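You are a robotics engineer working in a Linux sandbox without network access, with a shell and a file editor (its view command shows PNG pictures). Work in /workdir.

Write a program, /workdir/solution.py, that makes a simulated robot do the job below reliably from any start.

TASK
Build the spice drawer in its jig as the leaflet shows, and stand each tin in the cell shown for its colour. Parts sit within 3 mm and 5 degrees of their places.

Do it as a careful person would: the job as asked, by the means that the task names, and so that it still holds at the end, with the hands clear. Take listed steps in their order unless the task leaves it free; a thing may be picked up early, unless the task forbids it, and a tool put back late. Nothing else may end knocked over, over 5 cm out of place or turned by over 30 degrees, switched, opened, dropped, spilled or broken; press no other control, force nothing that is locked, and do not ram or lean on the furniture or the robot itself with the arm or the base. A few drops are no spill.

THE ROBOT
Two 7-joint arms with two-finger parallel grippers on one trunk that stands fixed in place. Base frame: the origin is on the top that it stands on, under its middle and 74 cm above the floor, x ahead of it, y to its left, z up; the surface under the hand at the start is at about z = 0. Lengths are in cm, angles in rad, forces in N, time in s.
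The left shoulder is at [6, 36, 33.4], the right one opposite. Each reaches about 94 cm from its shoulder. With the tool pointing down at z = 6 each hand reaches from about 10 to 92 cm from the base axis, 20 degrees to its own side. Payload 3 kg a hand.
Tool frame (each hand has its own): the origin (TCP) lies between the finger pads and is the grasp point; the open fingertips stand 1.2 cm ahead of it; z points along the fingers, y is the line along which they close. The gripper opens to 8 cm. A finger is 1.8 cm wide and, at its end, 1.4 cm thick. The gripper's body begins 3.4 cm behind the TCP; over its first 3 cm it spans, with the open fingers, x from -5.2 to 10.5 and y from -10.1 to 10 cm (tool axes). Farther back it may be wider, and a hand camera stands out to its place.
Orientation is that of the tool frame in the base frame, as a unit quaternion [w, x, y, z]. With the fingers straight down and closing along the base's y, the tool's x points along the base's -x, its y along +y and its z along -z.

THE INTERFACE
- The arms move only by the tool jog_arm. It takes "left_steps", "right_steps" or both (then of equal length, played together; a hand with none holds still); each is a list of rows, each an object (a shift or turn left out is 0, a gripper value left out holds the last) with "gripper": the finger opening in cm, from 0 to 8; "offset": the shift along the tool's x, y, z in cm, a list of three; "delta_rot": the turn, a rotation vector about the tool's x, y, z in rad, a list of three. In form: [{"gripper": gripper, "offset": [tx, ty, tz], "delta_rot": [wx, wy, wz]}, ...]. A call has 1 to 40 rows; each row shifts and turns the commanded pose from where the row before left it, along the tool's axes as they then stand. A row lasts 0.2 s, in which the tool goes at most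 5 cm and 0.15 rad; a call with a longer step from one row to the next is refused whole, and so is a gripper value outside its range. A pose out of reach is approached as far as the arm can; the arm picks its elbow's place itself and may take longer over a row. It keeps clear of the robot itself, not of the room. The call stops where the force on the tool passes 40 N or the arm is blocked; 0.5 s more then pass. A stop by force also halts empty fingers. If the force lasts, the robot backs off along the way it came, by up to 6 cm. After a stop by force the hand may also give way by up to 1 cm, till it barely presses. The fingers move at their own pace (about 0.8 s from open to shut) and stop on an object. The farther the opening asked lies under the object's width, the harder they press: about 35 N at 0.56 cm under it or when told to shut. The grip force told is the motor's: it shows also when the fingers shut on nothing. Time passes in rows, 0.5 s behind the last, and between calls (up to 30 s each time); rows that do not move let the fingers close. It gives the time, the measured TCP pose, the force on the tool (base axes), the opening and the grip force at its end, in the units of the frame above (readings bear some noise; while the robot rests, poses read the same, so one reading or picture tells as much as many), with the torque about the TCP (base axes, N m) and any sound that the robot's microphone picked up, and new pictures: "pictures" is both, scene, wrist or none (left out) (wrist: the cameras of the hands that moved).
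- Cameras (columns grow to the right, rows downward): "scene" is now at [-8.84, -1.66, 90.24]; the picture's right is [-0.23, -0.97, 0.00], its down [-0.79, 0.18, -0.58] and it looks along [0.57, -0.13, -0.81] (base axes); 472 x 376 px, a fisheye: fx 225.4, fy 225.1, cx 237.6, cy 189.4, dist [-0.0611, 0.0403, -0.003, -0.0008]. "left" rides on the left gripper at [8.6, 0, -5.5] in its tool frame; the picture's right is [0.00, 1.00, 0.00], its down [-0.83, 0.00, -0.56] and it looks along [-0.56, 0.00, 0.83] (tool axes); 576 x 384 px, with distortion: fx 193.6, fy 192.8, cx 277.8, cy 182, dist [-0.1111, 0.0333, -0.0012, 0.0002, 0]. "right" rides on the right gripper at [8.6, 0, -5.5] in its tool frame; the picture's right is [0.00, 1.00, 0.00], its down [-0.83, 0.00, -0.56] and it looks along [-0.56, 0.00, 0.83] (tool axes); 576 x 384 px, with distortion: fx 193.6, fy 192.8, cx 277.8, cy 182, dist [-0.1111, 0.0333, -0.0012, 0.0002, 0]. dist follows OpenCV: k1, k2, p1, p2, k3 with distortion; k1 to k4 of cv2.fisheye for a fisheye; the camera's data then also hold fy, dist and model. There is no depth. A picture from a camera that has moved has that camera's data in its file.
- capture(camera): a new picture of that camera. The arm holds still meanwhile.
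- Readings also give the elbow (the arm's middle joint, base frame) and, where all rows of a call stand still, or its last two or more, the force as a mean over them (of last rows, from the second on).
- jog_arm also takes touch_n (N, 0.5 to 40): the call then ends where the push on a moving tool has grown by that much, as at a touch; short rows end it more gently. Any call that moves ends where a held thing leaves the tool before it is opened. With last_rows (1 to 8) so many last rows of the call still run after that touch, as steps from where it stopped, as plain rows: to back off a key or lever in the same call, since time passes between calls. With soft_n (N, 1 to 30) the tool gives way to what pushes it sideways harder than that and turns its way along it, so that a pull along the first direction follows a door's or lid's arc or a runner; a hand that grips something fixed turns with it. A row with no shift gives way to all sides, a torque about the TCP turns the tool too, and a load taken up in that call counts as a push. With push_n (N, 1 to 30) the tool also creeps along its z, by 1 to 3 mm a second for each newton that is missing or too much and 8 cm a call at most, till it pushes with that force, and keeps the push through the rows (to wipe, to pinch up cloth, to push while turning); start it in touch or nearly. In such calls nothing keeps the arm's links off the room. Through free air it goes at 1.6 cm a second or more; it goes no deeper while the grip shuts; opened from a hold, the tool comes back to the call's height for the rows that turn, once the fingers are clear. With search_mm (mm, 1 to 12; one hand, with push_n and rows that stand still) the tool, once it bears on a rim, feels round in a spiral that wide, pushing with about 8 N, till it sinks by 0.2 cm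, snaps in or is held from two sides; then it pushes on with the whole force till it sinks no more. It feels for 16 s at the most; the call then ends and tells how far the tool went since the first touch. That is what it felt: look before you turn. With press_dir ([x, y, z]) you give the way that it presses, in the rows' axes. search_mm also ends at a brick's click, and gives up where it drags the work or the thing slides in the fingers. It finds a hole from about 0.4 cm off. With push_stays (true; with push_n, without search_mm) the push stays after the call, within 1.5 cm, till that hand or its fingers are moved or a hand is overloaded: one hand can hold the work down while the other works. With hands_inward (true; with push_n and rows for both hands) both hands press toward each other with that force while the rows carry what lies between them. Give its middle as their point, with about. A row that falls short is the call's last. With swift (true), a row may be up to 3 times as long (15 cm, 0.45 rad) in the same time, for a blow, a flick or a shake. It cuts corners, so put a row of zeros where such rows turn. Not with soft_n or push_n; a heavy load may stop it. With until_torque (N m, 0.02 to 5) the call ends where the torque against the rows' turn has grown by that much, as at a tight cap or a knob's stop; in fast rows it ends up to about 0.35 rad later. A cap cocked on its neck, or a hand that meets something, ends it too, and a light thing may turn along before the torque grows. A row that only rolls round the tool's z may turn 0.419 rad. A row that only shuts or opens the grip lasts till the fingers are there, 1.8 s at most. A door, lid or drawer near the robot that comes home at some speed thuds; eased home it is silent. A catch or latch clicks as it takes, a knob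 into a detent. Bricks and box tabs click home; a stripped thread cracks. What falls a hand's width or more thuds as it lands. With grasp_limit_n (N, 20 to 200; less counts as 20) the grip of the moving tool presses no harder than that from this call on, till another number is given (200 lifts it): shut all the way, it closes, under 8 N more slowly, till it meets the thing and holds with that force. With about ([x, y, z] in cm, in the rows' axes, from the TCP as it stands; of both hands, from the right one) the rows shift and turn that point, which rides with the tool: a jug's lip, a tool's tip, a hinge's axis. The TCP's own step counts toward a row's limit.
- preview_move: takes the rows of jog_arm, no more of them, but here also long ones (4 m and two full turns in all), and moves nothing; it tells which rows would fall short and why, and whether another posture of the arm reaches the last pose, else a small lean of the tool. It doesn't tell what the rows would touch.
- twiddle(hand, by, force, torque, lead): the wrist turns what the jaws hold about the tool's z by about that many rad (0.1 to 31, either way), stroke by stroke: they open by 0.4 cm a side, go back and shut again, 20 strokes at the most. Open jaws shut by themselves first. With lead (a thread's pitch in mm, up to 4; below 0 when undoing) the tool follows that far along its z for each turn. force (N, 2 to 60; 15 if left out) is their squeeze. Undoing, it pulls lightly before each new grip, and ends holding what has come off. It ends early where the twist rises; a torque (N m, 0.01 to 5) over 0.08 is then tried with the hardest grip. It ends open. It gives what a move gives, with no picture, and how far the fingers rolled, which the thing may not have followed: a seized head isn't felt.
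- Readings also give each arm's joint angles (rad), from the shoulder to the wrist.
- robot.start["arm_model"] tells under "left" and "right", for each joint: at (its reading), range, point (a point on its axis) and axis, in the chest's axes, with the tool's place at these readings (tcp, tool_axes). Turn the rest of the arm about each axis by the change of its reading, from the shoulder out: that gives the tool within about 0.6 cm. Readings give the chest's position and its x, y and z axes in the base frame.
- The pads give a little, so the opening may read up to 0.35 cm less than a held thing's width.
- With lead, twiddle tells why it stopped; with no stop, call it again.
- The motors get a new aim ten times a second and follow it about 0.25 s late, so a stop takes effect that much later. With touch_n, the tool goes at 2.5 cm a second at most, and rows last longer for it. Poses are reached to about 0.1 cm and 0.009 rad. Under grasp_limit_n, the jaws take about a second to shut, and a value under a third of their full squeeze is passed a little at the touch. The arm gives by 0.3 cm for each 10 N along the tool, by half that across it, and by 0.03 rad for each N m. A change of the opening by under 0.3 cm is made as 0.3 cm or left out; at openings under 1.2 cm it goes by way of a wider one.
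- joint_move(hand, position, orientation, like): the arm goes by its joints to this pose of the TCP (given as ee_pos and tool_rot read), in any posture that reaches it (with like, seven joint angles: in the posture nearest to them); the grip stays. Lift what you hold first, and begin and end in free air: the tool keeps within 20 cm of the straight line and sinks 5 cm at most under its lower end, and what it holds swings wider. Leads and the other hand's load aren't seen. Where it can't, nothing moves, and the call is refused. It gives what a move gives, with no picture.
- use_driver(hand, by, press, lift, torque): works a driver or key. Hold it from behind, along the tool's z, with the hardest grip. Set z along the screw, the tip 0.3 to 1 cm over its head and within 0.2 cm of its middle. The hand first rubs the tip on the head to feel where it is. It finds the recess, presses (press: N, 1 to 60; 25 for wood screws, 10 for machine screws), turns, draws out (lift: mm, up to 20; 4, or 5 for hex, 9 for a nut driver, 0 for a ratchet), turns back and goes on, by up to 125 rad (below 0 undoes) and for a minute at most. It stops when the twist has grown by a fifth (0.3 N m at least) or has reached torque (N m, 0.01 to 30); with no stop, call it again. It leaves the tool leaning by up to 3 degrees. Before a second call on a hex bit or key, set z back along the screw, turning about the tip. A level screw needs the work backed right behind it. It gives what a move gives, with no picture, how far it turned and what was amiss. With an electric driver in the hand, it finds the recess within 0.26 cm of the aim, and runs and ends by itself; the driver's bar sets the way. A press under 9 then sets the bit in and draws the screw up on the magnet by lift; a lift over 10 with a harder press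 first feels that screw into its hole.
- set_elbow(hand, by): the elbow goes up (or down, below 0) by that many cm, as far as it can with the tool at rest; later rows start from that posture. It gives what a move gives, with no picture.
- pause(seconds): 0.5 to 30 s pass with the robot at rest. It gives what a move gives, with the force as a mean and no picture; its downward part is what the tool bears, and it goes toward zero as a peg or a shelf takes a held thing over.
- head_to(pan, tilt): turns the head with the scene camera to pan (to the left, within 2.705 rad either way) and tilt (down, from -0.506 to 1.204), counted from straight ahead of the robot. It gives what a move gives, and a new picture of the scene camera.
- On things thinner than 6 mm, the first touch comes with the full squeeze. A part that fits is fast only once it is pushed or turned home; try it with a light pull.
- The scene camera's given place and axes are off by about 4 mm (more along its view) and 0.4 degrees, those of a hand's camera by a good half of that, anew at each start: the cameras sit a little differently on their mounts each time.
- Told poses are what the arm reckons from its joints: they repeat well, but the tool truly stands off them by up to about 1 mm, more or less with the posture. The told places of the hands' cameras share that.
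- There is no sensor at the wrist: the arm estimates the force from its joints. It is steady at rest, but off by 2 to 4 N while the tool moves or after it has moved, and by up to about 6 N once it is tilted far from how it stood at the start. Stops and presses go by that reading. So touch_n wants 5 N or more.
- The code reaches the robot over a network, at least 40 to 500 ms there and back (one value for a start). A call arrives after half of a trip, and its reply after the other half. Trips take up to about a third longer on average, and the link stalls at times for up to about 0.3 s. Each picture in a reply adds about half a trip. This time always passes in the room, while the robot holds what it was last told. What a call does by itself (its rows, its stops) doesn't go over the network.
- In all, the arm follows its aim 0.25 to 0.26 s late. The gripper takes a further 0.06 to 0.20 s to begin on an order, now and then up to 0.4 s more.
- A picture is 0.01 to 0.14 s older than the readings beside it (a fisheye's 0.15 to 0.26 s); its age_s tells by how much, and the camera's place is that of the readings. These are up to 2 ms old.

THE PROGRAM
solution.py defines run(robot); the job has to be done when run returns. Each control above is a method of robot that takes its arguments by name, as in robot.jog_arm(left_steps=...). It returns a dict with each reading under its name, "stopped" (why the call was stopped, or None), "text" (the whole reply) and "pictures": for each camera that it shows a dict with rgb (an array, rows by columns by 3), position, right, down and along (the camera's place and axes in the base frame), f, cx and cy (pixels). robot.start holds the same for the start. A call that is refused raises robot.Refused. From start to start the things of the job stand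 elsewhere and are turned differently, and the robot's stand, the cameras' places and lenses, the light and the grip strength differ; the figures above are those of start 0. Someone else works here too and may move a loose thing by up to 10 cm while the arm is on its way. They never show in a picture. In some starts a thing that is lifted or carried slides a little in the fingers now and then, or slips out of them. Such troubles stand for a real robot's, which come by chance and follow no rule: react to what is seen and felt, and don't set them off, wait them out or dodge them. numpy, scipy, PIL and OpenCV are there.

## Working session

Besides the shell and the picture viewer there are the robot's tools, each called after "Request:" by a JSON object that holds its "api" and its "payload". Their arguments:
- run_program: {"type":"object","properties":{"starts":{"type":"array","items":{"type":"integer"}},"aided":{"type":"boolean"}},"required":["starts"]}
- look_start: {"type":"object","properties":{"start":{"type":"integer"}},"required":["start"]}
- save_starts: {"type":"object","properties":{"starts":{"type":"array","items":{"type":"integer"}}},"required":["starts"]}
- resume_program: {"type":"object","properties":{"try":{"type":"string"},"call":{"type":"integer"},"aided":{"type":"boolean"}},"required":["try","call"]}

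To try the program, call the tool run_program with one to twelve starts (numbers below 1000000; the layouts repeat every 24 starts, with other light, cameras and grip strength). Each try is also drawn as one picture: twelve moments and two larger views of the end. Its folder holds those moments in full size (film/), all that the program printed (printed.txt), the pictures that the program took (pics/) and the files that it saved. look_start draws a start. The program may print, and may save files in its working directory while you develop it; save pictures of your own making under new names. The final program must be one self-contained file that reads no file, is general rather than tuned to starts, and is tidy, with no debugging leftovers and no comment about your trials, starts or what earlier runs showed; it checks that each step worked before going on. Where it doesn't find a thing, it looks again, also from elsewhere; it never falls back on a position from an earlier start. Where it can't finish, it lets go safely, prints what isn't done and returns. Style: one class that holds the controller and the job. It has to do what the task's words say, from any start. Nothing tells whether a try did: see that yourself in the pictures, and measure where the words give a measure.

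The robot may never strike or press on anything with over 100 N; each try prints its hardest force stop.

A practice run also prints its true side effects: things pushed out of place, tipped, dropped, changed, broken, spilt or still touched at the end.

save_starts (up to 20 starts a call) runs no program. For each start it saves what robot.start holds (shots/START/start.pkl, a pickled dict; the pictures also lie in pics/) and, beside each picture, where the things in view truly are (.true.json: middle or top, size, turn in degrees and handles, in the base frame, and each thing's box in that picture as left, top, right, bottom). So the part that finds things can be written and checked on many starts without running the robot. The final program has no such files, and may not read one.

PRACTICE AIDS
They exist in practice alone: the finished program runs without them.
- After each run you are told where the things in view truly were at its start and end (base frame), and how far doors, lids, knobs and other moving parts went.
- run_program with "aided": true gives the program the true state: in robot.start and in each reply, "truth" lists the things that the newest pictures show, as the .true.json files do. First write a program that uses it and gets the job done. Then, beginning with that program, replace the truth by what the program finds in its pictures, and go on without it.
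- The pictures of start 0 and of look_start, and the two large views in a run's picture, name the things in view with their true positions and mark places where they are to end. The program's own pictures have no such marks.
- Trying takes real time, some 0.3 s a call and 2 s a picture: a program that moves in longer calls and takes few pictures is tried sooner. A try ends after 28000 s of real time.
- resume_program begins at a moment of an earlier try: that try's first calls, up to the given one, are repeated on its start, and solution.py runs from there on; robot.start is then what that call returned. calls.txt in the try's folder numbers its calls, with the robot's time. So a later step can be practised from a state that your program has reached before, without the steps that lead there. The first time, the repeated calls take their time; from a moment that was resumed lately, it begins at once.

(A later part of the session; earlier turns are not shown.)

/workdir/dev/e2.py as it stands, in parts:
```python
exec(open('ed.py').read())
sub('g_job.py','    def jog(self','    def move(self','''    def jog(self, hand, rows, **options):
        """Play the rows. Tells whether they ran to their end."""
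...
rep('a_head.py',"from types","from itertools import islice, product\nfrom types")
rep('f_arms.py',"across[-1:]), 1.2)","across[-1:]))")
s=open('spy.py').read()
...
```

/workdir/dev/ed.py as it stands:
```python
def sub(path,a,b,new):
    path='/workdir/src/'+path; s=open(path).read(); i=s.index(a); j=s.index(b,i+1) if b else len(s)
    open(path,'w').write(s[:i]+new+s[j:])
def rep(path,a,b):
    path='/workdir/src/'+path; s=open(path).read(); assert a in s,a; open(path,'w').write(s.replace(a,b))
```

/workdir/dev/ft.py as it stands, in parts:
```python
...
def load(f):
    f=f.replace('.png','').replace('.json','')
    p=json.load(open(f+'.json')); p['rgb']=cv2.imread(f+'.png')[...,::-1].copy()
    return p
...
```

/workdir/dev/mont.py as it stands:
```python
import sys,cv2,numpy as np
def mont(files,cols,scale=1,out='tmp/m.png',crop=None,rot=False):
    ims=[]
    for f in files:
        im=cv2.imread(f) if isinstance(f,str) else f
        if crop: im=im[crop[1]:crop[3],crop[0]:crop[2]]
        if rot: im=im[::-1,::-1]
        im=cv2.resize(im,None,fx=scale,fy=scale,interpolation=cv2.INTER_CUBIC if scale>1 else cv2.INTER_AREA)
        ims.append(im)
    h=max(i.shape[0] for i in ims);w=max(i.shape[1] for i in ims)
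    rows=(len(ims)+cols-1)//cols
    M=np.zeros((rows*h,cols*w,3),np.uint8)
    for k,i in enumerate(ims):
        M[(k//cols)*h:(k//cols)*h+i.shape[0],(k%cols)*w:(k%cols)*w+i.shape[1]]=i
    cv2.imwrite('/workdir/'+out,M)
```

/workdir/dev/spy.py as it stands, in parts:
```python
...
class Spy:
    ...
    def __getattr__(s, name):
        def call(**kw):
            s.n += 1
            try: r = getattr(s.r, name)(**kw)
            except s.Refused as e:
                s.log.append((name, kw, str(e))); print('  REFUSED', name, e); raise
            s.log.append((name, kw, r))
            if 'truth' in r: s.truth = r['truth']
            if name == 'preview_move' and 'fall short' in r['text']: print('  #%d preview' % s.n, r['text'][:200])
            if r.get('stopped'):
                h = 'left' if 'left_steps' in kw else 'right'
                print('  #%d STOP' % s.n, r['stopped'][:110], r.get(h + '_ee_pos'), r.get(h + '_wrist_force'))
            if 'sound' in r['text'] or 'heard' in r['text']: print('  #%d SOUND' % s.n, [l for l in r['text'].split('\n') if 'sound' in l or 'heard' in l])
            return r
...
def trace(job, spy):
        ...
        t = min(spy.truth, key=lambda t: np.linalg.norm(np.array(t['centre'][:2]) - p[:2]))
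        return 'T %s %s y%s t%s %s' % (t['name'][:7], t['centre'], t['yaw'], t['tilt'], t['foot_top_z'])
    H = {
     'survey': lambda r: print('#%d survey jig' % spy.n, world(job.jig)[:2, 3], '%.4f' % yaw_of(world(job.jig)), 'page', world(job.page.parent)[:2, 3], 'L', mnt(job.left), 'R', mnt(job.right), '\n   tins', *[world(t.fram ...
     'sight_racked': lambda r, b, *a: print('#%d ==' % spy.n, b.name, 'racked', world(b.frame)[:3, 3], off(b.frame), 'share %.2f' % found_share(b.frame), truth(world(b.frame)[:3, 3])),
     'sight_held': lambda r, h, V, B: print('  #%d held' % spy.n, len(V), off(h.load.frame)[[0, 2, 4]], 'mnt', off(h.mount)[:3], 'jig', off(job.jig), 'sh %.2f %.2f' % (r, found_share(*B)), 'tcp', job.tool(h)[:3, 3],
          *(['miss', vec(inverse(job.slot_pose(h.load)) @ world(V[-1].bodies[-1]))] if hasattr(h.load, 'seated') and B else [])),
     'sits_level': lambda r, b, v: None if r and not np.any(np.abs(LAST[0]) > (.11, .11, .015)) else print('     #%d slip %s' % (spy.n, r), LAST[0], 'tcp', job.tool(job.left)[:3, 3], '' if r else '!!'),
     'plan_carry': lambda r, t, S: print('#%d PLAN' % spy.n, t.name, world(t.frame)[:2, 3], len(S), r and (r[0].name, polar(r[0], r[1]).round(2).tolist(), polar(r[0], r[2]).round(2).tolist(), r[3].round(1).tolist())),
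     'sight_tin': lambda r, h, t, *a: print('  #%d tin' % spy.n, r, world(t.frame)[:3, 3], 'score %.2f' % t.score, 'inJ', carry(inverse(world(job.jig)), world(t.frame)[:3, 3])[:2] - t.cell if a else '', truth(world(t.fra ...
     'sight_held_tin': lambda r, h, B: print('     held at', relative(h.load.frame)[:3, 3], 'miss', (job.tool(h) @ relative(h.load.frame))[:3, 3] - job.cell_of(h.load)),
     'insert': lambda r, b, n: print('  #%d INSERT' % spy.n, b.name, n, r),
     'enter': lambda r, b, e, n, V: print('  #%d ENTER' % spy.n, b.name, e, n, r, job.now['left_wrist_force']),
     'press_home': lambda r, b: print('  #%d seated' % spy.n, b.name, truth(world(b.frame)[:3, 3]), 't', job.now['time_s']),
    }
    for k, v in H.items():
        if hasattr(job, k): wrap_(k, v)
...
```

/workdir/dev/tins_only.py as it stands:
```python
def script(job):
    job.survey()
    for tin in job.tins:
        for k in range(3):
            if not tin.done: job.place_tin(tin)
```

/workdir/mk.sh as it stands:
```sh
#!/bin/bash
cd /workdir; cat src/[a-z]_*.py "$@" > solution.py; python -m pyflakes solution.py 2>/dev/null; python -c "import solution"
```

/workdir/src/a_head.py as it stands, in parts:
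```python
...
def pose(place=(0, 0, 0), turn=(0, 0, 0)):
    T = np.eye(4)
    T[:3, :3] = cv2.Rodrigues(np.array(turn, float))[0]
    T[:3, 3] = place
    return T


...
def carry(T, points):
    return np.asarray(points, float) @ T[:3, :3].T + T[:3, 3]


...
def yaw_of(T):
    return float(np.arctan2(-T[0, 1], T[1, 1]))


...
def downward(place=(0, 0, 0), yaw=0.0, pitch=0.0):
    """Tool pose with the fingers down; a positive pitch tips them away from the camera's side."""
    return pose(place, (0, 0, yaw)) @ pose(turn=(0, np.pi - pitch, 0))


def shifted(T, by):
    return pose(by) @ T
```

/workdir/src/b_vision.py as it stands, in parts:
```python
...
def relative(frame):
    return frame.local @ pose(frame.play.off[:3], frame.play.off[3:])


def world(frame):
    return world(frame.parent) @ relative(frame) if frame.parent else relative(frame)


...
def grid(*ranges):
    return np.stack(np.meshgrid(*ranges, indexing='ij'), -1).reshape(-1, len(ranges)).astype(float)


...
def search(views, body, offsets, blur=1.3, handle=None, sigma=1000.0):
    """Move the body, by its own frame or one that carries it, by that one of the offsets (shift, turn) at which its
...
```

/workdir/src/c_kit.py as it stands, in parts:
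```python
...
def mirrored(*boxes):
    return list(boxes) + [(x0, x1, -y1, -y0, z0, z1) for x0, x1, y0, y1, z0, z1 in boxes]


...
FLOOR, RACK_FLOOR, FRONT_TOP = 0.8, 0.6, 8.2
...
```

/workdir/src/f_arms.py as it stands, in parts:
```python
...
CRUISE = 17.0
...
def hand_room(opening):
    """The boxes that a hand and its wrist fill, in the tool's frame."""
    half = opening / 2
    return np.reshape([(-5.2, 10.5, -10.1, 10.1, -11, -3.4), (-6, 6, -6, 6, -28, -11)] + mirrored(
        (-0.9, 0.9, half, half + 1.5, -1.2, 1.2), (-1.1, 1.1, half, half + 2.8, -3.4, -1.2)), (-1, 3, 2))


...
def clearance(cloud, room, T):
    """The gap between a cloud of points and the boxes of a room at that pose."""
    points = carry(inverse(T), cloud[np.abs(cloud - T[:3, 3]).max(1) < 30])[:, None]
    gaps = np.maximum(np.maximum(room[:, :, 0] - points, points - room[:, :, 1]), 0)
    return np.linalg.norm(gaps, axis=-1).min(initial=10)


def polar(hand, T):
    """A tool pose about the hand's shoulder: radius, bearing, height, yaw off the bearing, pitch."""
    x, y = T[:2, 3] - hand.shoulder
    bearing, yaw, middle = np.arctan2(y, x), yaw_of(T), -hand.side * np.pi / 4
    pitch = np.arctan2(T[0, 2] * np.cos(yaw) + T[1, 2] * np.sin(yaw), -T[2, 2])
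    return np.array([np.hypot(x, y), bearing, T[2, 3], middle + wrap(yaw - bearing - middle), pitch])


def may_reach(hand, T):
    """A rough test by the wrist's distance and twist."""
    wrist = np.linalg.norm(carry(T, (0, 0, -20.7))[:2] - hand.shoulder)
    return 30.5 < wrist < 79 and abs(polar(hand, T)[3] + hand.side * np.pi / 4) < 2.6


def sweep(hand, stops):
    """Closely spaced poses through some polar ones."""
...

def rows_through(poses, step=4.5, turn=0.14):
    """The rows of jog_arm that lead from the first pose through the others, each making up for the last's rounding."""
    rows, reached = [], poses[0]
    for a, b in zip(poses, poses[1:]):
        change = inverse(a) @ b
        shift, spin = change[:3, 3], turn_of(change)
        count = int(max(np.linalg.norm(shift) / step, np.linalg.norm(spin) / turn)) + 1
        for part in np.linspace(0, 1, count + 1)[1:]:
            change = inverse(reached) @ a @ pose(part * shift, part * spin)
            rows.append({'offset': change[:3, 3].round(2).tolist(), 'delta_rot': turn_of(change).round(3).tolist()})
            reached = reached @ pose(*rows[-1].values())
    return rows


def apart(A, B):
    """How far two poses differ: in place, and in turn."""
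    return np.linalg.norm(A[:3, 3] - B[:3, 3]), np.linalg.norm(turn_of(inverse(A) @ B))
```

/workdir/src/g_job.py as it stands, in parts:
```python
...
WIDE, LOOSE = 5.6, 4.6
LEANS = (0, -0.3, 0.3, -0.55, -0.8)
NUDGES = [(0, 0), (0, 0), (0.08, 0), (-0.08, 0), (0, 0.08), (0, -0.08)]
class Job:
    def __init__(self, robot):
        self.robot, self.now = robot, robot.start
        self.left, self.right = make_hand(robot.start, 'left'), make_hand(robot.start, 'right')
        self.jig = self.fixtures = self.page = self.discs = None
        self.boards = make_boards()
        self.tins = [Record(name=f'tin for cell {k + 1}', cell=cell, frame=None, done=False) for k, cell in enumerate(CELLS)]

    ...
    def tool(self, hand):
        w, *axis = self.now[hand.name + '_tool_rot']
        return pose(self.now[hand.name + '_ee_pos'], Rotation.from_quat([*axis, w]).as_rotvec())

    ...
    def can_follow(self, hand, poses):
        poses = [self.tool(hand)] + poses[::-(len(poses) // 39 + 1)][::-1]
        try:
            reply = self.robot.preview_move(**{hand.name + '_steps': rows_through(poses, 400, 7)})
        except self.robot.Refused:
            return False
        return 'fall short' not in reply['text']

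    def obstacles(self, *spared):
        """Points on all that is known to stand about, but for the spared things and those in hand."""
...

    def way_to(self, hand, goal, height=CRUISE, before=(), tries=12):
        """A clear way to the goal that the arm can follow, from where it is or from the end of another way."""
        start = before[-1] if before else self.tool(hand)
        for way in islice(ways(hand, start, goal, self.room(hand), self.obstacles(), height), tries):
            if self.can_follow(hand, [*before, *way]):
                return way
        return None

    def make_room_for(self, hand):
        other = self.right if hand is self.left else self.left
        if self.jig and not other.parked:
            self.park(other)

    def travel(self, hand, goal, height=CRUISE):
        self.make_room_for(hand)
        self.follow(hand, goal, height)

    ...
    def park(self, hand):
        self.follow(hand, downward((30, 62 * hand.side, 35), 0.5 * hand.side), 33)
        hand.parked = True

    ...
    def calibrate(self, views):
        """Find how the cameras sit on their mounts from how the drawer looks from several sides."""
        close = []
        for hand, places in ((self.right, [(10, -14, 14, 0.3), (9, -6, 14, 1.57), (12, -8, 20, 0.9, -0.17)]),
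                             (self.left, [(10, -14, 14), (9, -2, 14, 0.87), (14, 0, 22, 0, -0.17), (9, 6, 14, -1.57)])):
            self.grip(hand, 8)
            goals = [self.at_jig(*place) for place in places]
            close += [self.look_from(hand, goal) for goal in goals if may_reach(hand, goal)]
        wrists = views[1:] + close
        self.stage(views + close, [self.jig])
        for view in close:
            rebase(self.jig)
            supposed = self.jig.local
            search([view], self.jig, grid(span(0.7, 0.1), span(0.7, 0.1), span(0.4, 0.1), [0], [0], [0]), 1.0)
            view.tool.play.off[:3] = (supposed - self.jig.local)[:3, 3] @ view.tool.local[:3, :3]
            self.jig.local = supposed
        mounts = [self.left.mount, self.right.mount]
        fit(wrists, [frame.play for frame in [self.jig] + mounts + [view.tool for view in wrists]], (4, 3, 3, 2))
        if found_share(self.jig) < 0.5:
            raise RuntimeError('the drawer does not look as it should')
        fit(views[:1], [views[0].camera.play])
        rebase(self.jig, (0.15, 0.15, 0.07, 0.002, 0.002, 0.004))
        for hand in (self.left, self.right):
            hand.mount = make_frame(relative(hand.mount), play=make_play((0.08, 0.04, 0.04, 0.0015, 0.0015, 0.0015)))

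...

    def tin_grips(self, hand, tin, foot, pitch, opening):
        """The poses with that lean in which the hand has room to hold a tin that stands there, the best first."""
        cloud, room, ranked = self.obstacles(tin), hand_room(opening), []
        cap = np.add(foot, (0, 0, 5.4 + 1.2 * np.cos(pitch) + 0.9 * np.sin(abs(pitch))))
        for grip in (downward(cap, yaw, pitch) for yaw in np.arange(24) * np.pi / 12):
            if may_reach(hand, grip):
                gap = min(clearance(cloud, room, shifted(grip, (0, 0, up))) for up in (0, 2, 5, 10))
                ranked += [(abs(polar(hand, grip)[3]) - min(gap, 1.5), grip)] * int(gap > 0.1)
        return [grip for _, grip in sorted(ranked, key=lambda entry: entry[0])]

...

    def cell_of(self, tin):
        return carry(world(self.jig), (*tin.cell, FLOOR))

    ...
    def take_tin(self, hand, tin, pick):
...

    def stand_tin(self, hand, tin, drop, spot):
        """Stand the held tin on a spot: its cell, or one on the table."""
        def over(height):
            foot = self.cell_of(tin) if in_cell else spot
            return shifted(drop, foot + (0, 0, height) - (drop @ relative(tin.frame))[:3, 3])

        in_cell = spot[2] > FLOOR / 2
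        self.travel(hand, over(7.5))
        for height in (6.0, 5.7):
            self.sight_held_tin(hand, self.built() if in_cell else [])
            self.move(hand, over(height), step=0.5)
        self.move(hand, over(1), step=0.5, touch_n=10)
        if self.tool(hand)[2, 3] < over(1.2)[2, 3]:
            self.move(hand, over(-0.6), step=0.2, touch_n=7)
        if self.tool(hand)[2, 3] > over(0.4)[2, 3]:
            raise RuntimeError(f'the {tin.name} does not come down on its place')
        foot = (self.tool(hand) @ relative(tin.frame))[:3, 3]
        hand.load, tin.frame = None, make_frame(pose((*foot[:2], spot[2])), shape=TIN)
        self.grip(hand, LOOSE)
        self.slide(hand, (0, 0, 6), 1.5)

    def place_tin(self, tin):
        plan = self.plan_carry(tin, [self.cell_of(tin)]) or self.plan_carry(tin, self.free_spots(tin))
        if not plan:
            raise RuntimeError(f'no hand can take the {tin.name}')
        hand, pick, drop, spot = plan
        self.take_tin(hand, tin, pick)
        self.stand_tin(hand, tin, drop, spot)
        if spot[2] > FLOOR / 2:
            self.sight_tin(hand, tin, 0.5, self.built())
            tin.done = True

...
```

View /workdir/tmp/m.png

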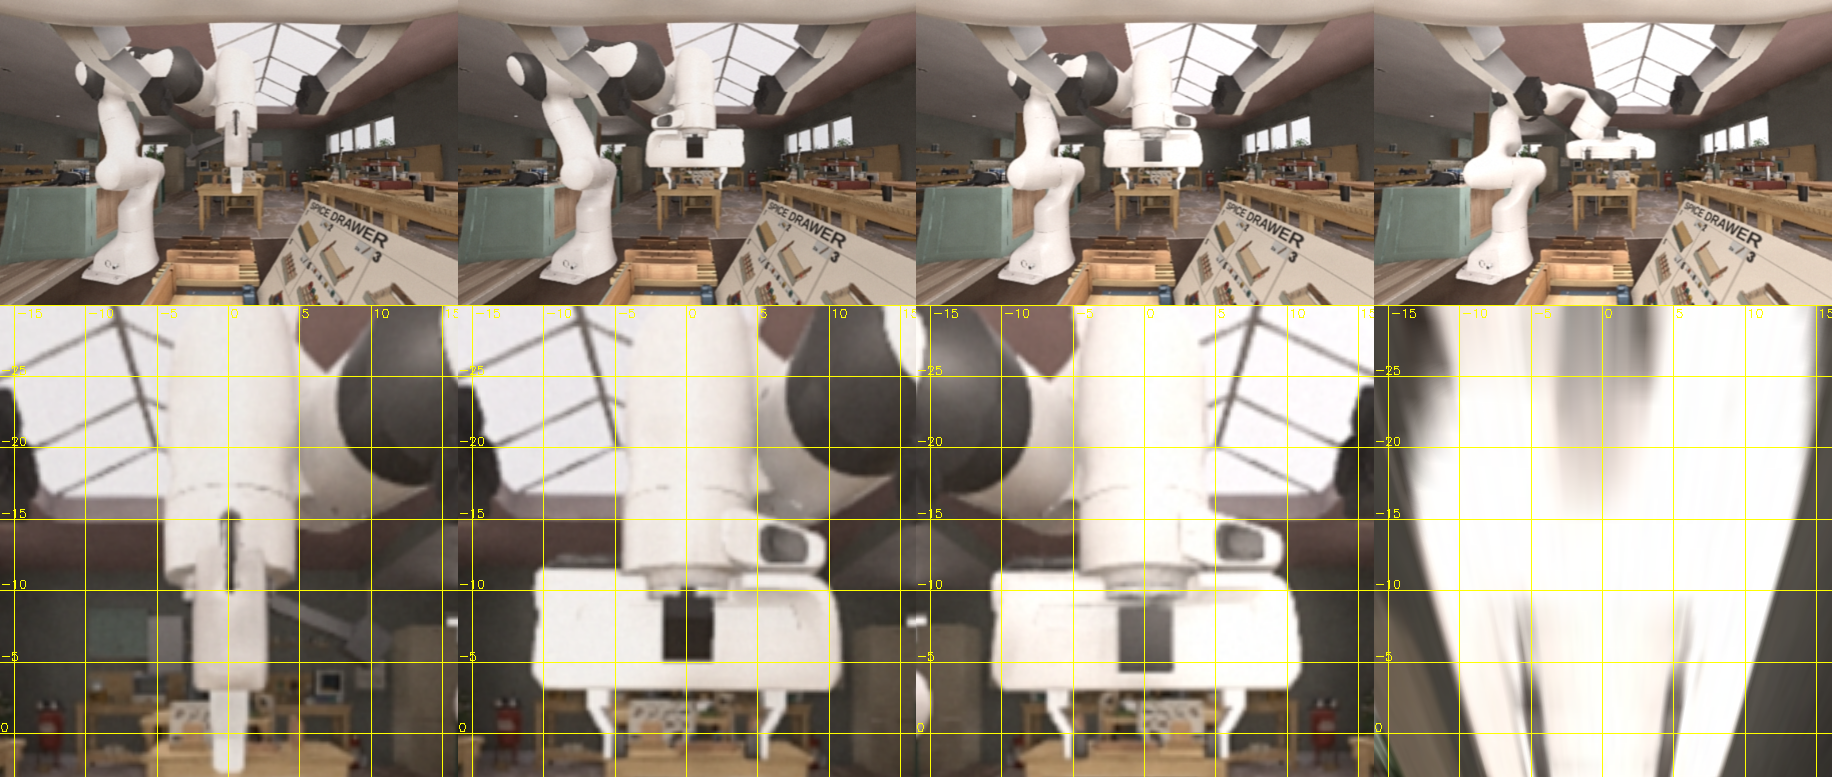

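```bash
cd /workdir/dev && python - <<'E'
exec(open('ed.py').read())
rep('f_arms.py',"""    return np.reshape([(-5.2, 10.5, -10.1, 10.1, -11, -3.4), (-6, 6, -6, 6, -28, -11)] + mirrored(
        (-0.9, 0.9, half, half + 1.5, -1.2, 1.2), (-1.1, 1.1, half, half + 2.8, -3.4, -1.2)), (-1, 3, 2))""",
"""    body = [(-3.2, 3.2, -10.3, 10.3, -16, -3.4), (-5.4, 10.8, -2.2, 2.2, -11, -4), (-5.5, 5.5, -5.5, 5.5, -28, -11)]
    fingers = mirrored((-0.9, 0.9, half, half + 1.5, -1.2, 1.2), (-1.1, 1.1, half, half + 2.8, -3.4, -1.2))
    return np.reshape(body + fingers, (-1, 3, 2))""")
E
cat > oracle.py <<'E'
def script(job):
    out = []
    job.park(job.right); job.park(job.left)
    cloud = job.obstacles(); room = hand_room(5.6)
    for p in [(4.9,-22.8), (8,-23), (0.3,-11.2), (5.3,13.3), (11.3,-20.9), (16,21.6), (18.3,-37.5), (7.1,-12.6)]:
      for hand, pitch, yaw in product((job.left, job.right), (0, .3, -.3, .55, -.55, .8, -.8, -1.05), np.arange(24) * np.pi / 12):
        T = downward((*p, 6.8), yaw, pitch)
        w = carry(T, (0, 0, -20.7)); d = np.linalg.norm(w - (*hand.shoulder, 33.4))
        if not 25 < d < 80 or not -2.5 < polar(hand, T)[3] * hand.side + np.pi / 4 < 2.9: continue
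        if np.linalg.norm(w[:2] - hand.shoulder * (1, -1)) < 19 or np.linalg.norm(w[:2]) < 10 or w[0] < -3: continue
        if clearance(cloud, room, T) < .1: continue
        a, b = polar(hand, job.tool(hand)), polar(hand, T)
        over = np.r_[b[:2], 14, b[3:]]
        way = sweep(hand, [a, np.r_[max(b[0], 40), b[1] + .4 * hand.side * (b[1] * hand.side < -1), 25, b[3:]], over, b])
        poses = [job.tool(hand)] + way[::-(len(way) // 39 + 1)][::-1]
        try: text = job.robot.r.preview_move(**{hand.name + '_steps': rows_through(poses, 400, 7)})['text']
        except Exception as e: text = 'REFUSED ' + str(e)
        out.append((hand.name, T, len(poses) - 1, text))
    pickle.dump(out, open('oracle.pkl', 'wb'))
E
cd .. && ./mk.sh dev/spy.py dev/oracle.py
```

```text
(no output)
```

Request:
{"api": "run_program", "payload": {"starts": [8]}}

```text
start 8: the program ran to its end; ended at 41 s after 533 calls; force stops 0; side effects: none; picture: runs/022_start8/film.png
truly, at the start (base frame, cm): drawer side middle [32.1, 28.5, 3.2], turned 0.0 degrees; drawer side middle [32.1, 32.2, 3.2], turned 0.0 degrees; drawer back middle [32.5, 35.9, 3.2], turned 0.0 degrees; long divider middle [32.5, 39.6, 2.4], turned 0.0 degrees; long divider middle [32.5, 43.3, 2.4], turned 0.0 degrees; short divider middle [24.0, 47.0, 2.4], turned 0.0 degrees; short divider middle [24.0, 50.7, 2.4], turned 0.0 degrees; short divider middle [40.9, 47.0, 2.4], turned 0.0 degrees; short divider middle [40.9, 50.7, 2.4], turned 0.0 degrees; paprika tin middle [29.7, -40.1, 3.5], turned -147.0 degrees; sage tin middle [32.3, -26.2, 3.5], turned -134.0 degrees; turmeric tin middle [23.9, -17.5, 3.5], turned -119.0 degrees; pepper tin middle [43.1, -41.6, 3.5],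 turned -125.0 degrees; mace tin middle [4.9, -22.8, 3.5], turned 28.0 degrees; juniper tin middle [52.3, -26.1, 3.5], turned 46.0 degrees; salt tin middle [14.3, 0.4, 3.5], turned -86.0 degrees
truly, at the end (base frame, cm): drawer side middle [32.1, 28.5, 3.2], turned 0.0 degrees; drawer side middle [32.1, 32.2, 3.2], turned 0.0 degrees; drawer back middle [32.5, 35.9, 3.2], turned 0.0 degrees; long divider middle [32.5, 39.6, 2.4], turned 0.0 degrees; long divider middle [32.5, 43.3, 2.4], turned 0.0 degrees; short divider middle [24.0, 47.0, 2.4], turned 0.0 degrees; short divider middle [24.0, 50.7, 2.4], turned 0.0 degrees; short divider middle [40.9, 47.0, 2.4], turned 0.0 degrees; short divider middle [40.9, 50.7, 2.4], turned 0.0 degrees; paprika tin middle [29.7, -40.1, 3.5], turned -147.0 degrees; sage tin middle [32.3, -26.2, 3.5], turned -134.0 degrees; turmeric tin middle [23.9, -17.5, 3.5], turned -119.0 degrees; pepper tin middle [43.1, -41.6, 3.5], turned -125.0 degrees; mace tin middle [4.9, -22.8, 3.5], turned 28.0 degrees; juniper tin middle [52.3, -26.1, 3.5], turned 46.0 degrees; salt tin middle [14.3, 0.4, 3.5], turned -86.0 degrees
END 0 0 cpu 4
```

```bash
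cd /workdir/dev && cat > o2.py <<'E'
exec(open('/workdir/dev/ft.py').read())
import re,collections
O=pickle.load(open('../runs/022_start8/oracle.pkl','rb'))
H={n:Record(side=s,shoulder=np.array([6,36.*s])) for n,s in (('left',1),('right',-1))}
R={}
for n,T,k,t in O:
    h=H[n]; p=polar(h,T); m=re.search(r'\(row \d+: ([^;]*);',t); why=m.group(1) if m else 'ok'
    c='+' if why=='ok' else 'a' if 'other arm' in why else 'b' if 'body' in why else 'j'
    if 'another posture' in t: c=c.upper()
    R.setdefault((tuple(T[:2,3].round(1).tolist()),n[0]),{}).setdefault(round(p[4],2),['.']*24)[int(round(yaw_of(T)/np.pi*12))%24]=c
for k,v in R.items():
    print(k,' '.join('%g:%s'%(p,''.join(r)) for p,r in v.items()))
E
python o2.py
```

```text
((4.9, -22.8), 'l') 0.3:.................aaa.... 0.55:...............bb+++aa.. -0.55:......Aaaa.............. 0.8:...............ab+...... -1.05:..b.....................
((4.9, -22.8), 'r') 0.55:.................bb..... -0.55:.....J+Jj............... 0.8:...............bb+...... -0.8:...bb+.................. -1.05:..bbb+..................
((8.0, -23.0), 'l') 0.3:.................aa..... 0.55:..............ab++++aa.. -0.55:..a...++aa.............. 0.8:..............bb+++..... -0.8:..b...+................. -1.05:.bb.....................
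((8.0, -23.0), 'r') 0.55:................bb...... -0.55:....jJjj................ 0.8:..............bb++...... -0.8:..bb+++................. -1.05:.bbb++..................
((0.3, -11.2), 'l') 0:.....bbbbb...........b.. 0.3:.....aAaaBB............. -0.3:................A....BB. 0.55:..........+............. -0.55:......................A. 0.8:...........+............ -0.8:.......................+ -1.05:.......................+
((0.3, -11.2), 'r') 0:.....BBBJJ.............. 0.8:...........J............ -0.8:.......................J -1.05:.......................J
((5.3, 13.3), 'l') 0.3:.......+..+J............ -0.3:...................+..+J 0.55:..........++J........... -0.55:J.....................++ 0.8:..........+++J.......... -0.8:+J....................++ -1.05:++....................++
((5.3, 13.3), 'r') 0:B+++..+++.+++++++++...BB 0.3:.......+..+++++.......BB -0.3:+++......Abb..........++ 0.55:..........+++++......... -0.55:+++...................++ 0.8:..........+++++......... -0.8:++b...................++ -1.05:++b...................++
((11.3, -20.9), 'l') 0.3:.............b+++++++... -0.3:.bb...bbA............... 0.55:.............b+++++++b.. -0.55:.b+...+++a.............. 0.8:............b++++++..... -0.8:b++...+................. -1.05:b++...j................b
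((11.3, -20.9), 'r') 0.55:.............J+++b...... -0.55:.J++++++j............... 0.8:............b+++++...... -0.8:b++++++................. -1.05:b++++++................b
((16.0, 21.6), 'l') 0.55:....J...+++++j.......... -0.55:+j..............J+++++++ 0.8:..jb+...++++++b......... -0.8:++b...........bb++++++++ -1.05:++b...........b..+++++++
((16.0, 21.6), 'r') 0.3:...bb++++++++bb......... -0.3:+bb............bb+....b+ 0.55:..bb+++++++++bb......... -0.55:+bb...........bb++....++ 0.8:..bb++++++++++a......... -0.8:++b...........bb++....++ -1.05:++b...........b..j....++
((18.3, -37.5), 'l') 0.55:............Baa......... -0.55:.b...................... 0.8:............+bbb........ -0.8:+bb..................... -1.05:.bb.....................
((18.3, -37.5), 'r') 0.8:........bb+++........... -0.8:+jbj................jj++ -1.05:+bbbb..............bbb++
((7.1, -12.6), 'l') 0:+BB...++++++++++++++++++ 0.3:..B......+++++++.......b -0.3:+++........B..+A.....+++ 0.55:..B.......++++++........ -0.55:+++...........a.......++ 0.8:..........++++++........ -0.8:+++...................++ -1.05:+++...................++
((7.1, -12.6), 'r') 0.3:............J+++.......J -0.3:J+++.......J............ 0.55:...........J++++........ -0.55:++++...................J 0.8:...........+++++........ -0.8:++++...................+ -1.05:++++..................J+
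```

```bash
cd /workdir/dev && cat > e3.py <<'E'
exec(open('ed.py').read())
sub('f_arms.py','def may_reach','def rows_through','''def from_polar(hand, radius, bearing, z, yaw, pitch):
    return downward((*(hand.shoulder + radius * np.array([np.cos(bearing), np.sin(bearing)])), z), yaw + bearing, pitch)


def strain(hand, T):
    """How awkward a pose is, by the wrist's place and twist: 0 at ease, about 1 at the arm's limits."""
    wrist, twist = carry(T, (0, 0, -20.7)), abs(polar(hand, T)[3] * hand.side + 0.5)
    own = np.linalg.norm(wrist - (*hand.shoulder, 33.4))
    other, mast = (np.linalg.norm(wrist[:2] - place) for place in (hand.shoulder * (1, -1), 0))
    return twist / 20 + max((35 - own) / 9, (own - 70) / 9, (30 - other) / 11, (17 - mast) / 7, (3 - wrist[0]) / 6,
                            (twist - 1.7) / 1.1, 0)


def sweep(hand, stops):
    """Closely spaced poses through some polar ones."""
    poses = []
    for a, b in zip(stops, stops[1:]):
        count = int(np.ceil(np.linalg.norm((b - a) / (4, 4 / max(a[0], b[0]), 4, 0.13, 0.13))))
        poses += [from_polar(hand, *stop) for stop in np.linspace(a, b, count + 1)[1:]]
    return poses


def porch(hand, stop):
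    """For a polar pose between the two arms' feet: the one in front of the robot by which it is entered and left."""
    T = from_polar(hand, *stop)
    x, y, _ = T[:3, 3]
    return polar(hand, shifted(T, (28 - x, np.clip(y, -10, 10) - y, 0))) if x < 20 and abs(y) < 30 else stop


def ways(hand, start, goal, room, cloud, height=CRUISE):
    """Ways up, around the shoulder and down again on which the room stays clear of the cloud."""
    a, b = polar(hand, start), polar(hand, goal)
    for z, radius in product((height, height + 8, 40), (None, 48, 36, 60)):
        over_a, over_b = (np.r_[p[:2], max(p[2], z), p[3:]] for p in (a, b))
        out_a, out_b = (porch(hand, p) for p in (over_a, over_b)) if apart(start, goal)[0] > 6 else (over_a, over_b)
        inner = [np.r_[radius, p[1:4], 0] for p in (out_a, out_b) if radius]
        across = sweep(hand, [over_a, out_a, *inner, out_b, over_b])
        margin = min([1.2] + [clearance(cloud, room, T) - 0.1 for T in across[:1] + across[-1:]])
        if margin > 0 and all(clearance(cloud, room, T) > margin for T in across):
            yield sweep(hand, [a, over_a]) + across + sweep(hand, [over_b, b])[:-1] + [goal]


''')
rep('g_job.py',"if may_reach(hand, goal)]","if strain(hand, goal) < 0.9]")
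sub('g_job.py','    def way_to(','    def make_room_for','''    def way_to(self, hand, goal, height=CRUISE, tries=12):
        """A clear way to the goal that the arm can follow, or None."""
        clear = ways(hand, self.tool(hand), goal, self.room(hand), self.obstacles(), height)
        return next((way for way in islice(clear, tries) if self.can_follow(hand, way)), None)

''')
sub('g_job.py','    def tin_grips(','    def cell_of','''    def tin_grips(self, hand, tin, foot, pitch, most=1.15):
        """The poses with that lean in which the hand has room for a tin that stands there, the easiest first."""
        opening, gap = (LOOSE, 0.1) if foot[2] > FLOOR / 2 else (WIDE, 0.5)
        cloud, room = self.obstacles(tin), hand_room(opening)
        cap = np.add(foot, (0, 0, 5.4 + 1.2 * np.cos(pitch) + 0.9 * np.sin(abs(pitch))))
        grips = sorted((downward(cap, yaw, pitch) for yaw in np.arange(36) * np.pi / 18), key=lambda T: strain(hand, T))
        return (grip for grip in grips if strain(hand, grip) < most
                and all(clearance(cloud, room, shifted(grip, (0, 0, up))) > gap for up in (0, 2, 5, 10)))

    def choose_grip(self, tin):
        """A hand and a pose in which it can take the tin; if at all possible so that it also gets to the cell."""
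        for direct, most in ((True, 0.35), (True, 0.7), (False, 0.7), (False, 1.15)):
            for pitch, hand in product(LEANS, sorted((self.right, self.left), key=lambda h: h.parked)):
                if direct and next(self.tin_grips(hand, tin, self.cell_of(tin), pitch, most), None) is None:
                    continue
                for grip in islice(self.tin_grips(hand, tin, world(tin.frame)[:3, 3], pitch, most), 6):
                    if all(name != hand.name or max(apart(grip, T)) > 0.1 for name, T in tin.tried):
                        tin.tried.append((hand.name, grip))
                        self.make_room_for(hand)
                        if self.way_to(hand, grip, tries=2):
                            return hand, grip
        tin.tried.clear()
        raise RuntimeError(f'no hand can take the {tin.name}')

    def free_spots(self, tin):
        """Places on the table beside the jig from which an upright hand can take the tin on to its cell."""
        spots = carry(world(self.jig), grid(np.arange(-6, 22, 2), np.arange(-50, -24, 2), [0]))
        gaps = cKDTree(self.obstacles()[:, :2]).query(spots[:, :2])[0]
        hands = [h for h in (self.right, self.left) if strain(h, from_polar(h, *polar(h, pose(self.cell_of(tin)))[:2], 7, 0, 0)) < 0.7]
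        return [spots[k] for k in np.argsort(-gaps) if gaps[k] > 4.5 and
                any(35 < np.linalg.norm(spots[k, :2] - hand.shoulder) < 72 for hand in hands)][:12]

''')
sub('g_job.py','    def stand_tin(','        for height in (6.0','''    def carry_tin(self, hand, tin):
        """Carry the held tin over its cell or, where this grip won't do there, over a free spot. Gives that place."""
        pitch = polar(hand, self.tool(hand))[4]
        for spot in [self.cell_of(tin)] + self.free_spots(tin):
            for grip in islice(self.tin_grips(hand, tin, spot, pitch, 0.9), 3):
                if self.way_to(hand, grip, tries=3):
                    self.travel(hand, shifted(grip, (0, 0, 7.5)))
                    return spot
        raise RuntimeError(f'the {tin.name} cannot be carried anywhere')

    def stand_tin(self, hand, tin, spot):
        """Stand the held tin on the spot beneath it: its cell, or one on the table."""
        def over(height):
            foot = self.cell_of(tin) if in_cell else spot
            return shifted(level, foot + (0, 0, height) - (level @ relative(tin.frame))[:3, 3])

        in_cell, level = spot[2] > FLOOR / 2, self.tool(hand)
''')
sub('g_job.py','    def place_tin(','        if spot[2]','''    def place_tin(self, tin):
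        hand, grip = self.choose_grip(tin)
        self.take_tin(hand, tin, grip)
        spot = self.carry_tin(hand, tin)
        self.stand_tin(hand, tin, spot)
''')
rep('g_job.py',"LEANS = (0, -0.3, 0.3, -0.55, -0.8)","LEANS = (0, -0.3, 0.3, -0.55, 0.55, -0.8, 0.8, -1.05)")
rep('g_job.py',"cell=cell, frame=None, done=False)","cell=cell, frame=None, tried=[], done=False)")
s=open('spy.py').read()
a=s.index("     'plan_carry'"); b=s.index("     'sight_tin'")
s=s[:a]+"""     'choose_grip': lambda r, t: print('#%d PLAN' % spy.n, t.name, world(t.frame)[:2, 3], r[0].name, polar(*r), 'strain %.2f' % strain(*r), len(t.tried)),
     'carry_tin': lambda r, h, t: print('  #%d over' % spy.n, r, polar(h, job.tool(h))),
"""+s[b:]
s=s.replace("r['text'][:200])","r['text'].split('(', 1)[1][:70])")
open('spy.py','w').write(s)
E
python e3.py; cd ..; ./mk.sh dev/spy.py dev/tins_only.py
```

```text
(no output)
```

Request:
{"api": "run_program", "payload": {"starts": [8,7,17,5,9,18], "aided": true}}

```text
start 8: the program ran to its end; ended at 248 s after 148 calls; force stops 0; side effects: none; picture: runs/023_start8/film.png
truly, at the start (base frame, cm): drawer side middle [32.1, 28.5, 3.2], turned 0.0 degrees; drawer side middle [32.1, 32.2, 3.2], turned 0.0 degrees; drawer back middle [32.5, 35.9, 3.2], turned 0.0 degrees; long divider middle [32.5, 39.6, 2.4], turned 0.0 degrees; long divider middle [32.5, 43.3, 2.4], turned 0.0 degrees; short divider middle [24.0, 47.0, 2.4], turned 0.0 degrees; short divider middle [24.0, 50.7, 2.4], turned 0.0 degrees; short divider middle [40.9, 47.0, 2.4], turned 0.0 degrees; short divider middle [40.9, 50.7, 2.4], turned 0.0 degrees; paprika tin middle [29.7, -40.1, 3.5], turned -147.0 degrees; sage tin middle [32.3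, -26.2, 3.5], turned -134.0 degrees; turmeric tin middle [23.9, -17.5, 3.5], turned -119.0 degrees; pepper tin middle [43.1, -41.6, 3.5], turned -125.0 degrees; mace tin middle [4.9, -22.8, 3.5], turned 28.0 degrees; juniper tin middle [52.3, -26.1, 3.5], turned 46.0 degrees; salt tin middle [14.3, 0.4, 3.5], turned -86.0 degrees
truly, at the end (base frame, cm): pepper tin middle [39.3, 0.9, 4.3], turned -65.0 degrees; mace tin middle [6.2, -14.7, 3.5], turned 28.0 degrees; juniper tin middle [52.3, -26.1, 3.5], turned 46.0 degrees; cloves tin middle [38.0, -16.9, 3.5], turned -79.0 degrees; basil tin middle [40.3, -27.5, 3.5], turned 23.0 degrees; sumac tin middle [13.3, -21.7, 3.5], turned 104.0 degrees; blue plug middle [34.9, -64.2, 0.7], turned -90.0 degrees; red plug middle [34.7, -58.3, 0.7], turned -90.0 degrees; blue plug middle [34.9, -69.8, 0.7], turned -90.0 degrees; blue lead middle [23.1, -67.0, 0.3]; red plug middle [34.7, -52.7, 0.7], turned -90.0 degrees; red lead middle [23.1, -55.5, 0.3]; drawer front and bottom middle [31.6, 7.0, 4.1], turned -90.0 degrees
END 0 4 cpu 40 RuntimeError('the tin for cell 5 is not where it stood')

start 7: the program ran to its end; ended at 157 s after 73 calls; force stops 0; side effects: drawer tin paprika is still touched; picture: runs/023_start7/film.png
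truly, at the start (base frame, cm): drawer side middle [37.1, 48.5, 3.2], turned 0.0 degrees; drawer side middle [37.1, 52.2, 3.2], turned 0.0 degrees; drawer back middle [37.5, 55.9, 3.2], turned 0.0 degrees; long divider middle [37.5, 59.6, 2.4], turned 0.0 degrees; long divider middle [37.5, 63.3, 2.4], turned 0.0 degrees; short divider middle [29.0, 67.0, 2.4], turned 0.0 degrees; short divider middle [29.0, 70.7, 2.4], turned 0.0 degrees; short divider middle [45.9, 67.0, 2.4], turned 0.0 degrees; short divider middle [45.9, 70.7, 2.4], turned 0.0 degrees; paprika tin middle [5.3, 13.3, 3.5], turned 154.0 degrees; sage tin middle [15.9, 20.1, 3.5], turned -121.0 degrees; turmeric tin middle [40.0, 3.4, 3.5], turned -106.0 degrees; pepper tin middle [30.7, -3.5, 3.5], turned -117.0 degrees; mace tin middle [39.3, -9.5, 3.5], turned -112.0 degrees; juniper tin middle [46.9, -22.4, 3.5], turned -55.0 degrees; salt tin middle [25.1, -21.3, 3.5], turned 122.0 degrees
truly, at the end (base frame, cm): drawer side middle [37.1, 48.5, 3.2], turned 0.0 degrees; drawer side middle [37.1, 52.2, 3.2], turned 0.0 degrees; drawer back middle [37.5, 55.9, 3.2], turned 0.0 degrees; long divider middle [37.5, 59.6, 2.4], turned 0.0 degrees; long divider middle [37.5, 63.3, 2.4], turned 0.0 degrees; short divider middle [29.0, 67.0, 2.4], turned 0.0 degrees; short divider middle [29.0, 70.7, 2.4], turned 0.0 degrees; short divider middle [45.9, 67.0, 2.4], turned 0.0 degrees; short divider middle [45.9, 70.7, 2.4], turned 0.0 degrees; paprika tin middle [44.5, 38.9, 4.3], turned 144.0 degrees; sage tin middle [15.9, 20.1, 3.5], turned -121.0 degrees; turmeric tin middle [40.0, 3.4, 3.5], turned -106.0 degrees; pepper tin middle [30.7, -3.5, 3.5], turned -117.0 degrees; mace tin middle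 [39.3, -9.5, 3.5], turned -112.0 degrees; juniper tin middle [46.9, -22.4, 3.5], turned -55.0 degrees; salt tin middle [25.1, -21.3, 3.5], turned 122.0 degrees
END 0 0 cpu 38 RuntimeError('the tin for cell 1 does not come down on its place')

start 17: the program ran to its end; ended at 194 s after 120 calls; force stops 0; side effects: drawer tin turmeric is still touched; picture: runs/023_start17/film.png
truly, at the start (base frame, cm): drawer side middle [32.1, 18.5, 3.2], turned 0.0 degrees; drawer side middle [32.1, 22.2, 3.2], turned 0.0 degrees; drawer back middle [32.5, 25.9, 3.2], turned 0.0 degrees; long divider middle [32.5, 29.6, 2.4], turned 0.0 degrees; long divider middle [32.5, 33.3, 2.4], turned 0.0 degrees; short divider middle [24.0, 37.0, 2.4], turned 0.0 degrees; short divider middle [24.0, 40.7, 2.4], turned 0.0 degrees; short divider middle [40.9, 37.0, 2.4], turned 0.0 degrees; short divider middle [40.9, 40.7, 2.4], turned 0.0 degrees; paprika tin middle [0.3, -11.2, 3.5], turned -141.0 degrees; turmeric tin middle [11.3, -20.9, 3.5], turned -67.0 degrees; pepper tin middle [22.7, -28.5, 3.5], turned 65.0 degrees; mace tin middle [36.5, -28.7, 3.5], turned 117.0 degrees; juniper tin middle [52.1, -39.7, 3.5], turned -81.0 degrees; salt tin middle [40.3, -40.9, 3.5], turned 142.0 degrees; cloves tin middle [12.6, 9.2, 3.5], turned 151.0 degrees
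truly, at the end (base frame, cm): drawer side middle [32.1, 18.5, 3.2], turned 0.0 degrees; drawer side middle [32.1, 22.2, 3.2], turned 0.0 degrees; drawer back middle [32.5, 25.9, 3.2], turned 0.0 degrees; long divider middle [32.5, 29.6, 2.4], turned 0.0 degrees; long divider middle [32.5, 33.3, 2.4], turned 0.0 degrees; short divider middle [24.0, 37.0, 2.4], turned 0.0 degrees; short divider middle [24.0, 40.7, 2.4], turned 0.0 degrees; short divider middle [40.9, 37.0, 2.4], turned 0.0 degrees; short divider middle [40.9, 40.7, 2.4], turned 0.0 degrees; sage tin middle [39.2, 3.1, 4.3], turned -179.0 degrees; turmeric tin middle [11.4, -21.0, 3.5], turned -67.0 degrees; pepper tin middle [22.7, -28.5, 3.5], turned 65.0 degrees; mace tin middle [36.5, -28.7, 3.5], turned 117.0 degrees; juniper tin middle [52.1, -39.7, 3.5], turned -81.0 degrees; salt tin middle [40.3, -40.9, 3.5], turned 142.0 degrees; cloves tin middle [12.6, 9.2, 3.5], turned 151.0 degrees
END 0 2 cpu 40 RuntimeError('the tin for cell 3 cannot be carried anywhere')

start 5: the program ran to its end; ended at 213 s after 110 calls; force stops 0; side effects: none; picture: runs/023_start5/film.png
truly, at the start (base frame, cm): drawer side middle [37.1, 23.5, 3.2], turned 0.0 degrees; drawer side middle [37.1, 27.2, 3.2], turned 0.0 degrees; drawer back middle [37.5, 30.9, 3.2], turned 0.0 degrees; long divider middle [37.5, 34.6, 2.4], turned 0.0 degrees; long divider middle [37.5, 38.3, 2.4], turned 0.0 degrees; short divider middle [29.0, 42.0, 2.4], turned 0.0 degrees; short divider middle [29.0, 45.7, 2.4], turned 0.0 degrees; short divider middle [45.9, 42.0, 2.4], turned 0.0 degrees; short divider middle [45.9, 45.7, 2.4], turned 0.0 degrees; paprika tin middle [24.6, -23.5, 3.5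], turned 174.0 degrees; sage tin middle [50.2, -25.2, 3.5], turned -146.0 degrees; turmeric tin middle [18.3, -37.5, 3.5], turned -5.0 degrees; pepper tin middle [7.1, -12.6, 3.5], turned -89.0 degrees; mace tin middle [25.2, -36.3, 3.5], turned -158.0 degrees; juniper tin middle [40.1, -43.1, 3.5], turned 139.0 degrees; salt tin middle [38.9, -19.9, 3.5], turned -80.0 degrees
truly, at the end (base frame, cm): drawer side middle [37.1, 23.5, 3.2], turned 0.0 degrees; drawer side middle [37.1, 27.2, 3.2], turned 0.0 degrees; drawer back middle [37.5, 30.9, 3.2], turned 0.0 degrees; long divider middle [37.5, 34.6, 2.4], turned 0.0 degrees; long divider middle [37.5, 38.3, 2.4], turned 0.0 degrees; short divider middle [29.0, 42.0, 2.4], turned 0.0 degrees; short divider middle [29.0, 45.7, 2.4], turned 0.0 degrees; short divider middle [45.9, 42.0, 2.4], turned 0.0 degrees; short divider middle [45.9, 45.7, 2.4], turned 0.0 degrees; paprika tin middle [44.2, 14.0, 4.3], turned 114.0 degrees; sage tin middle [44.3, 7.7, 4.3], turned -106.0 degrees; turmeric tin middle [18.3, -37.5, 3.5], turned -5.0 degrees; pepper tin middle [7.1, -12.6, 3.5], turned -89.0 degrees; mace tin middle [25.2, -36.3, 3.5], turned -158.0 degrees; juniper tin middle [40.1, -43.1, 3.5], turned 139.0 degrees; salt tin middle [38.9, -19.9, 3.5], turned -80.0 degrees
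END 0 2 cpu 41 RuntimeError('no hand can take the tin for cell 3')

start 9: the program ran to its end; ended at 280 s after 195 calls; force stops 0; side effects: none; picture: runs/023_start9/film.png
truly, at the start (base frame, cm): drawer side middle [37.1, 23.5, 3.2], turned 0.0 degrees; drawer side middle [37.1, 27.2, 3.2], turned 0.0 degrees; drawer back middle [37.5, 30.9, 3.2], turned 0.0 degrees; long divider middle [37.5, 34.6, 2.4], turned 0.0 degrees; long divider middle [37.5, 38.3, 2.4], turned 0.0 degrees; short divider middle [29.0, 42.0, 2.4], turned 0.0 degrees; short divider middle [29.0, 45.7, 2.4], turned 0.0 degrees; short divider middle [45.9, 42.0, 2.4], turned 0.0 degrees; short divider middle [45.9, 45.7, 2.4], turned 0.0 degrees; paprika tin middle [21.8, -43.1, 3.5], turned 75.0 degrees; sage tin middle [38.8, -44.0, 3.5], turned 175.0 degrees; turmeric tin middle [11.9, -2.2, 3.5], turned -164.0 degrees; pepper tin middle [36.3, -22.7, 3.5], turned 73.0 degrees; mace tin middle [51.9, -41.9, 3.5], turned 167.0 degrees; juniper tin middle [56.6, -24.2, 3.5], turned 125.0 degrees; salt tin middle [16.4, -25.1, 3.5], turned 135.0 degrees
truly, at the end (base frame, cm): drawer side middle [37.1, 23.5, 3.2], turned 0.0 degrees; drawer side middle [37.1, 27.2, 3.2], turned 0.0 degrees; drawer back middle [37.5, 30.9, 3.2], turned 0.0 degrees; long divider middle [37.5, 34.6, 2.4], turned 0.0 degrees; long divider middle [37.5, 38.3, 2.4], turned 0.0 degrees; short divider middle [29.0, 42.0, 2.4], turned 0.0 degrees; short divider middle [29.0, 45.7, 2.4], turned 0.0 degrees; short divider middle [45.9, 42.0, 2.4], turned 0.0 degrees; short divider middle [45.9, 45.7, 2.4], turned 0.0 degrees; paprika tin middle [44.4, 14.1, 4.3], turned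 -134.0 degrees; sage tin middle [44.4, 7.7, 4.3], turned -125.0 degrees; turmeric tin middle [44.3, 2.0, 4.3], turned -124.0 degrees; pepper tin middle [44.4, -4.2, 4.3], turned 92.0 degrees; mace tin middle [44.2, -10.2, 4.3], turned -154.0 degrees; juniper tin middle [38.3, 13.7, 4.3], turned 175.0 degrees; salt tin middle [16.4, -25.1, 3.5], turned 135.0 degrees
END 0 6 cpu 45 RuntimeError('the left hand finds no way to [ 16. -25.  12.]')

start 18: the program ran to its end; ended at 321 s after 212 calls; force stops 0; side effects: none; picture: runs/023_start18/film.png
truly, at the start (base frame, cm): drawer side middle [37.1, 28.5, 3.2], turned 0.0 degrees; drawer side middle [37.1, 32.2, 3.2], turned 0.0 degrees; drawer back middle [37.5, 35.9, 3.2], turned 0.0 degrees; long divider middle [37.5, 39.6, 2.4], turned 0.0 degrees; long divider middle [37.5, 43.3, 2.4], turned 0.0 degrees; short divider middle [29.0, 47.0, 2.4], turned 0.0 degrees; short divider middle [29.0, 50.7, 2.4], turned 0.0 degrees; short divider middle [45.9, 47.0, 2.4], turned 0.0 degrees; short divider middle [45.9, 50.7, 2.4], turned 0.0 degrees; paprika tin middle [49.1, -28.1, 3.5], turned -127.0 degrees; sage tin middle [52.3, -40.3, 3.5], turned 95.0 degrees; turmeric tin middle [32.8, -39.8, 3.5], turned 105.0 degrees; pepper tin middle [26.3, -15.6, 3.5], turned -135.0 degrees; mace tin middle [14.2, -1.1, 3.5], turned 166.0 degrees; juniper tin middle [40.2, -39.2, 3.5], turned 115.0 degrees; salt tin middle [42.4, -15.5, 3.5], turned 52.0 degrees
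truly, at the end (base frame, cm): drawer side middle [37.1, 28.5, 3.2], turned 0.0 degrees; drawer side middle [37.1, 32.2, 3.2], turned 0.0 degrees; drawer back middle [37.5, 35.9, 3.2], turned 0.0 degrees; long divider middle [37.5, 39.6, 2.4], turned 0.0 degrees; long divider middle [37.5, 43.3, 2.4], turned 0.0 degrees; short divider middle [29.0, 47.0, 2.4], turned 0.0 degrees; short divider middle [29.0, 50.7, 2.4], turned 0.0 degrees; short divider middle [45.9, 47.0, 2.4], turned 0.0 degrees; short divider middle [45.9, 50.7, 2.4], turned 0.0 degrees; paprika tin middle [44.4, 18.6, 4.3], turned -87.0 degrees; sage tin middle [44.4, 12.7, 4.3], turned 155.0 degrees; turmeric tin middle [44.4, 6.9, 4.3], turned -175.0 degrees; pepper tin middle [44.2, 1.4, 4.3], turned -105.0 degrees; mace tin middle [44.3, -4.6, 4.3], turned 157.0 degrees; juniper tin middle [38.4, 18.6, 4.3], turned -175.0 degrees; salt tin middle [38.4, 12.7, 4.3], turned 82.0 degrees
END 0 7 cpu 45 RuntimeError('the tin for cell 8 has slipped out of the fingers')
```

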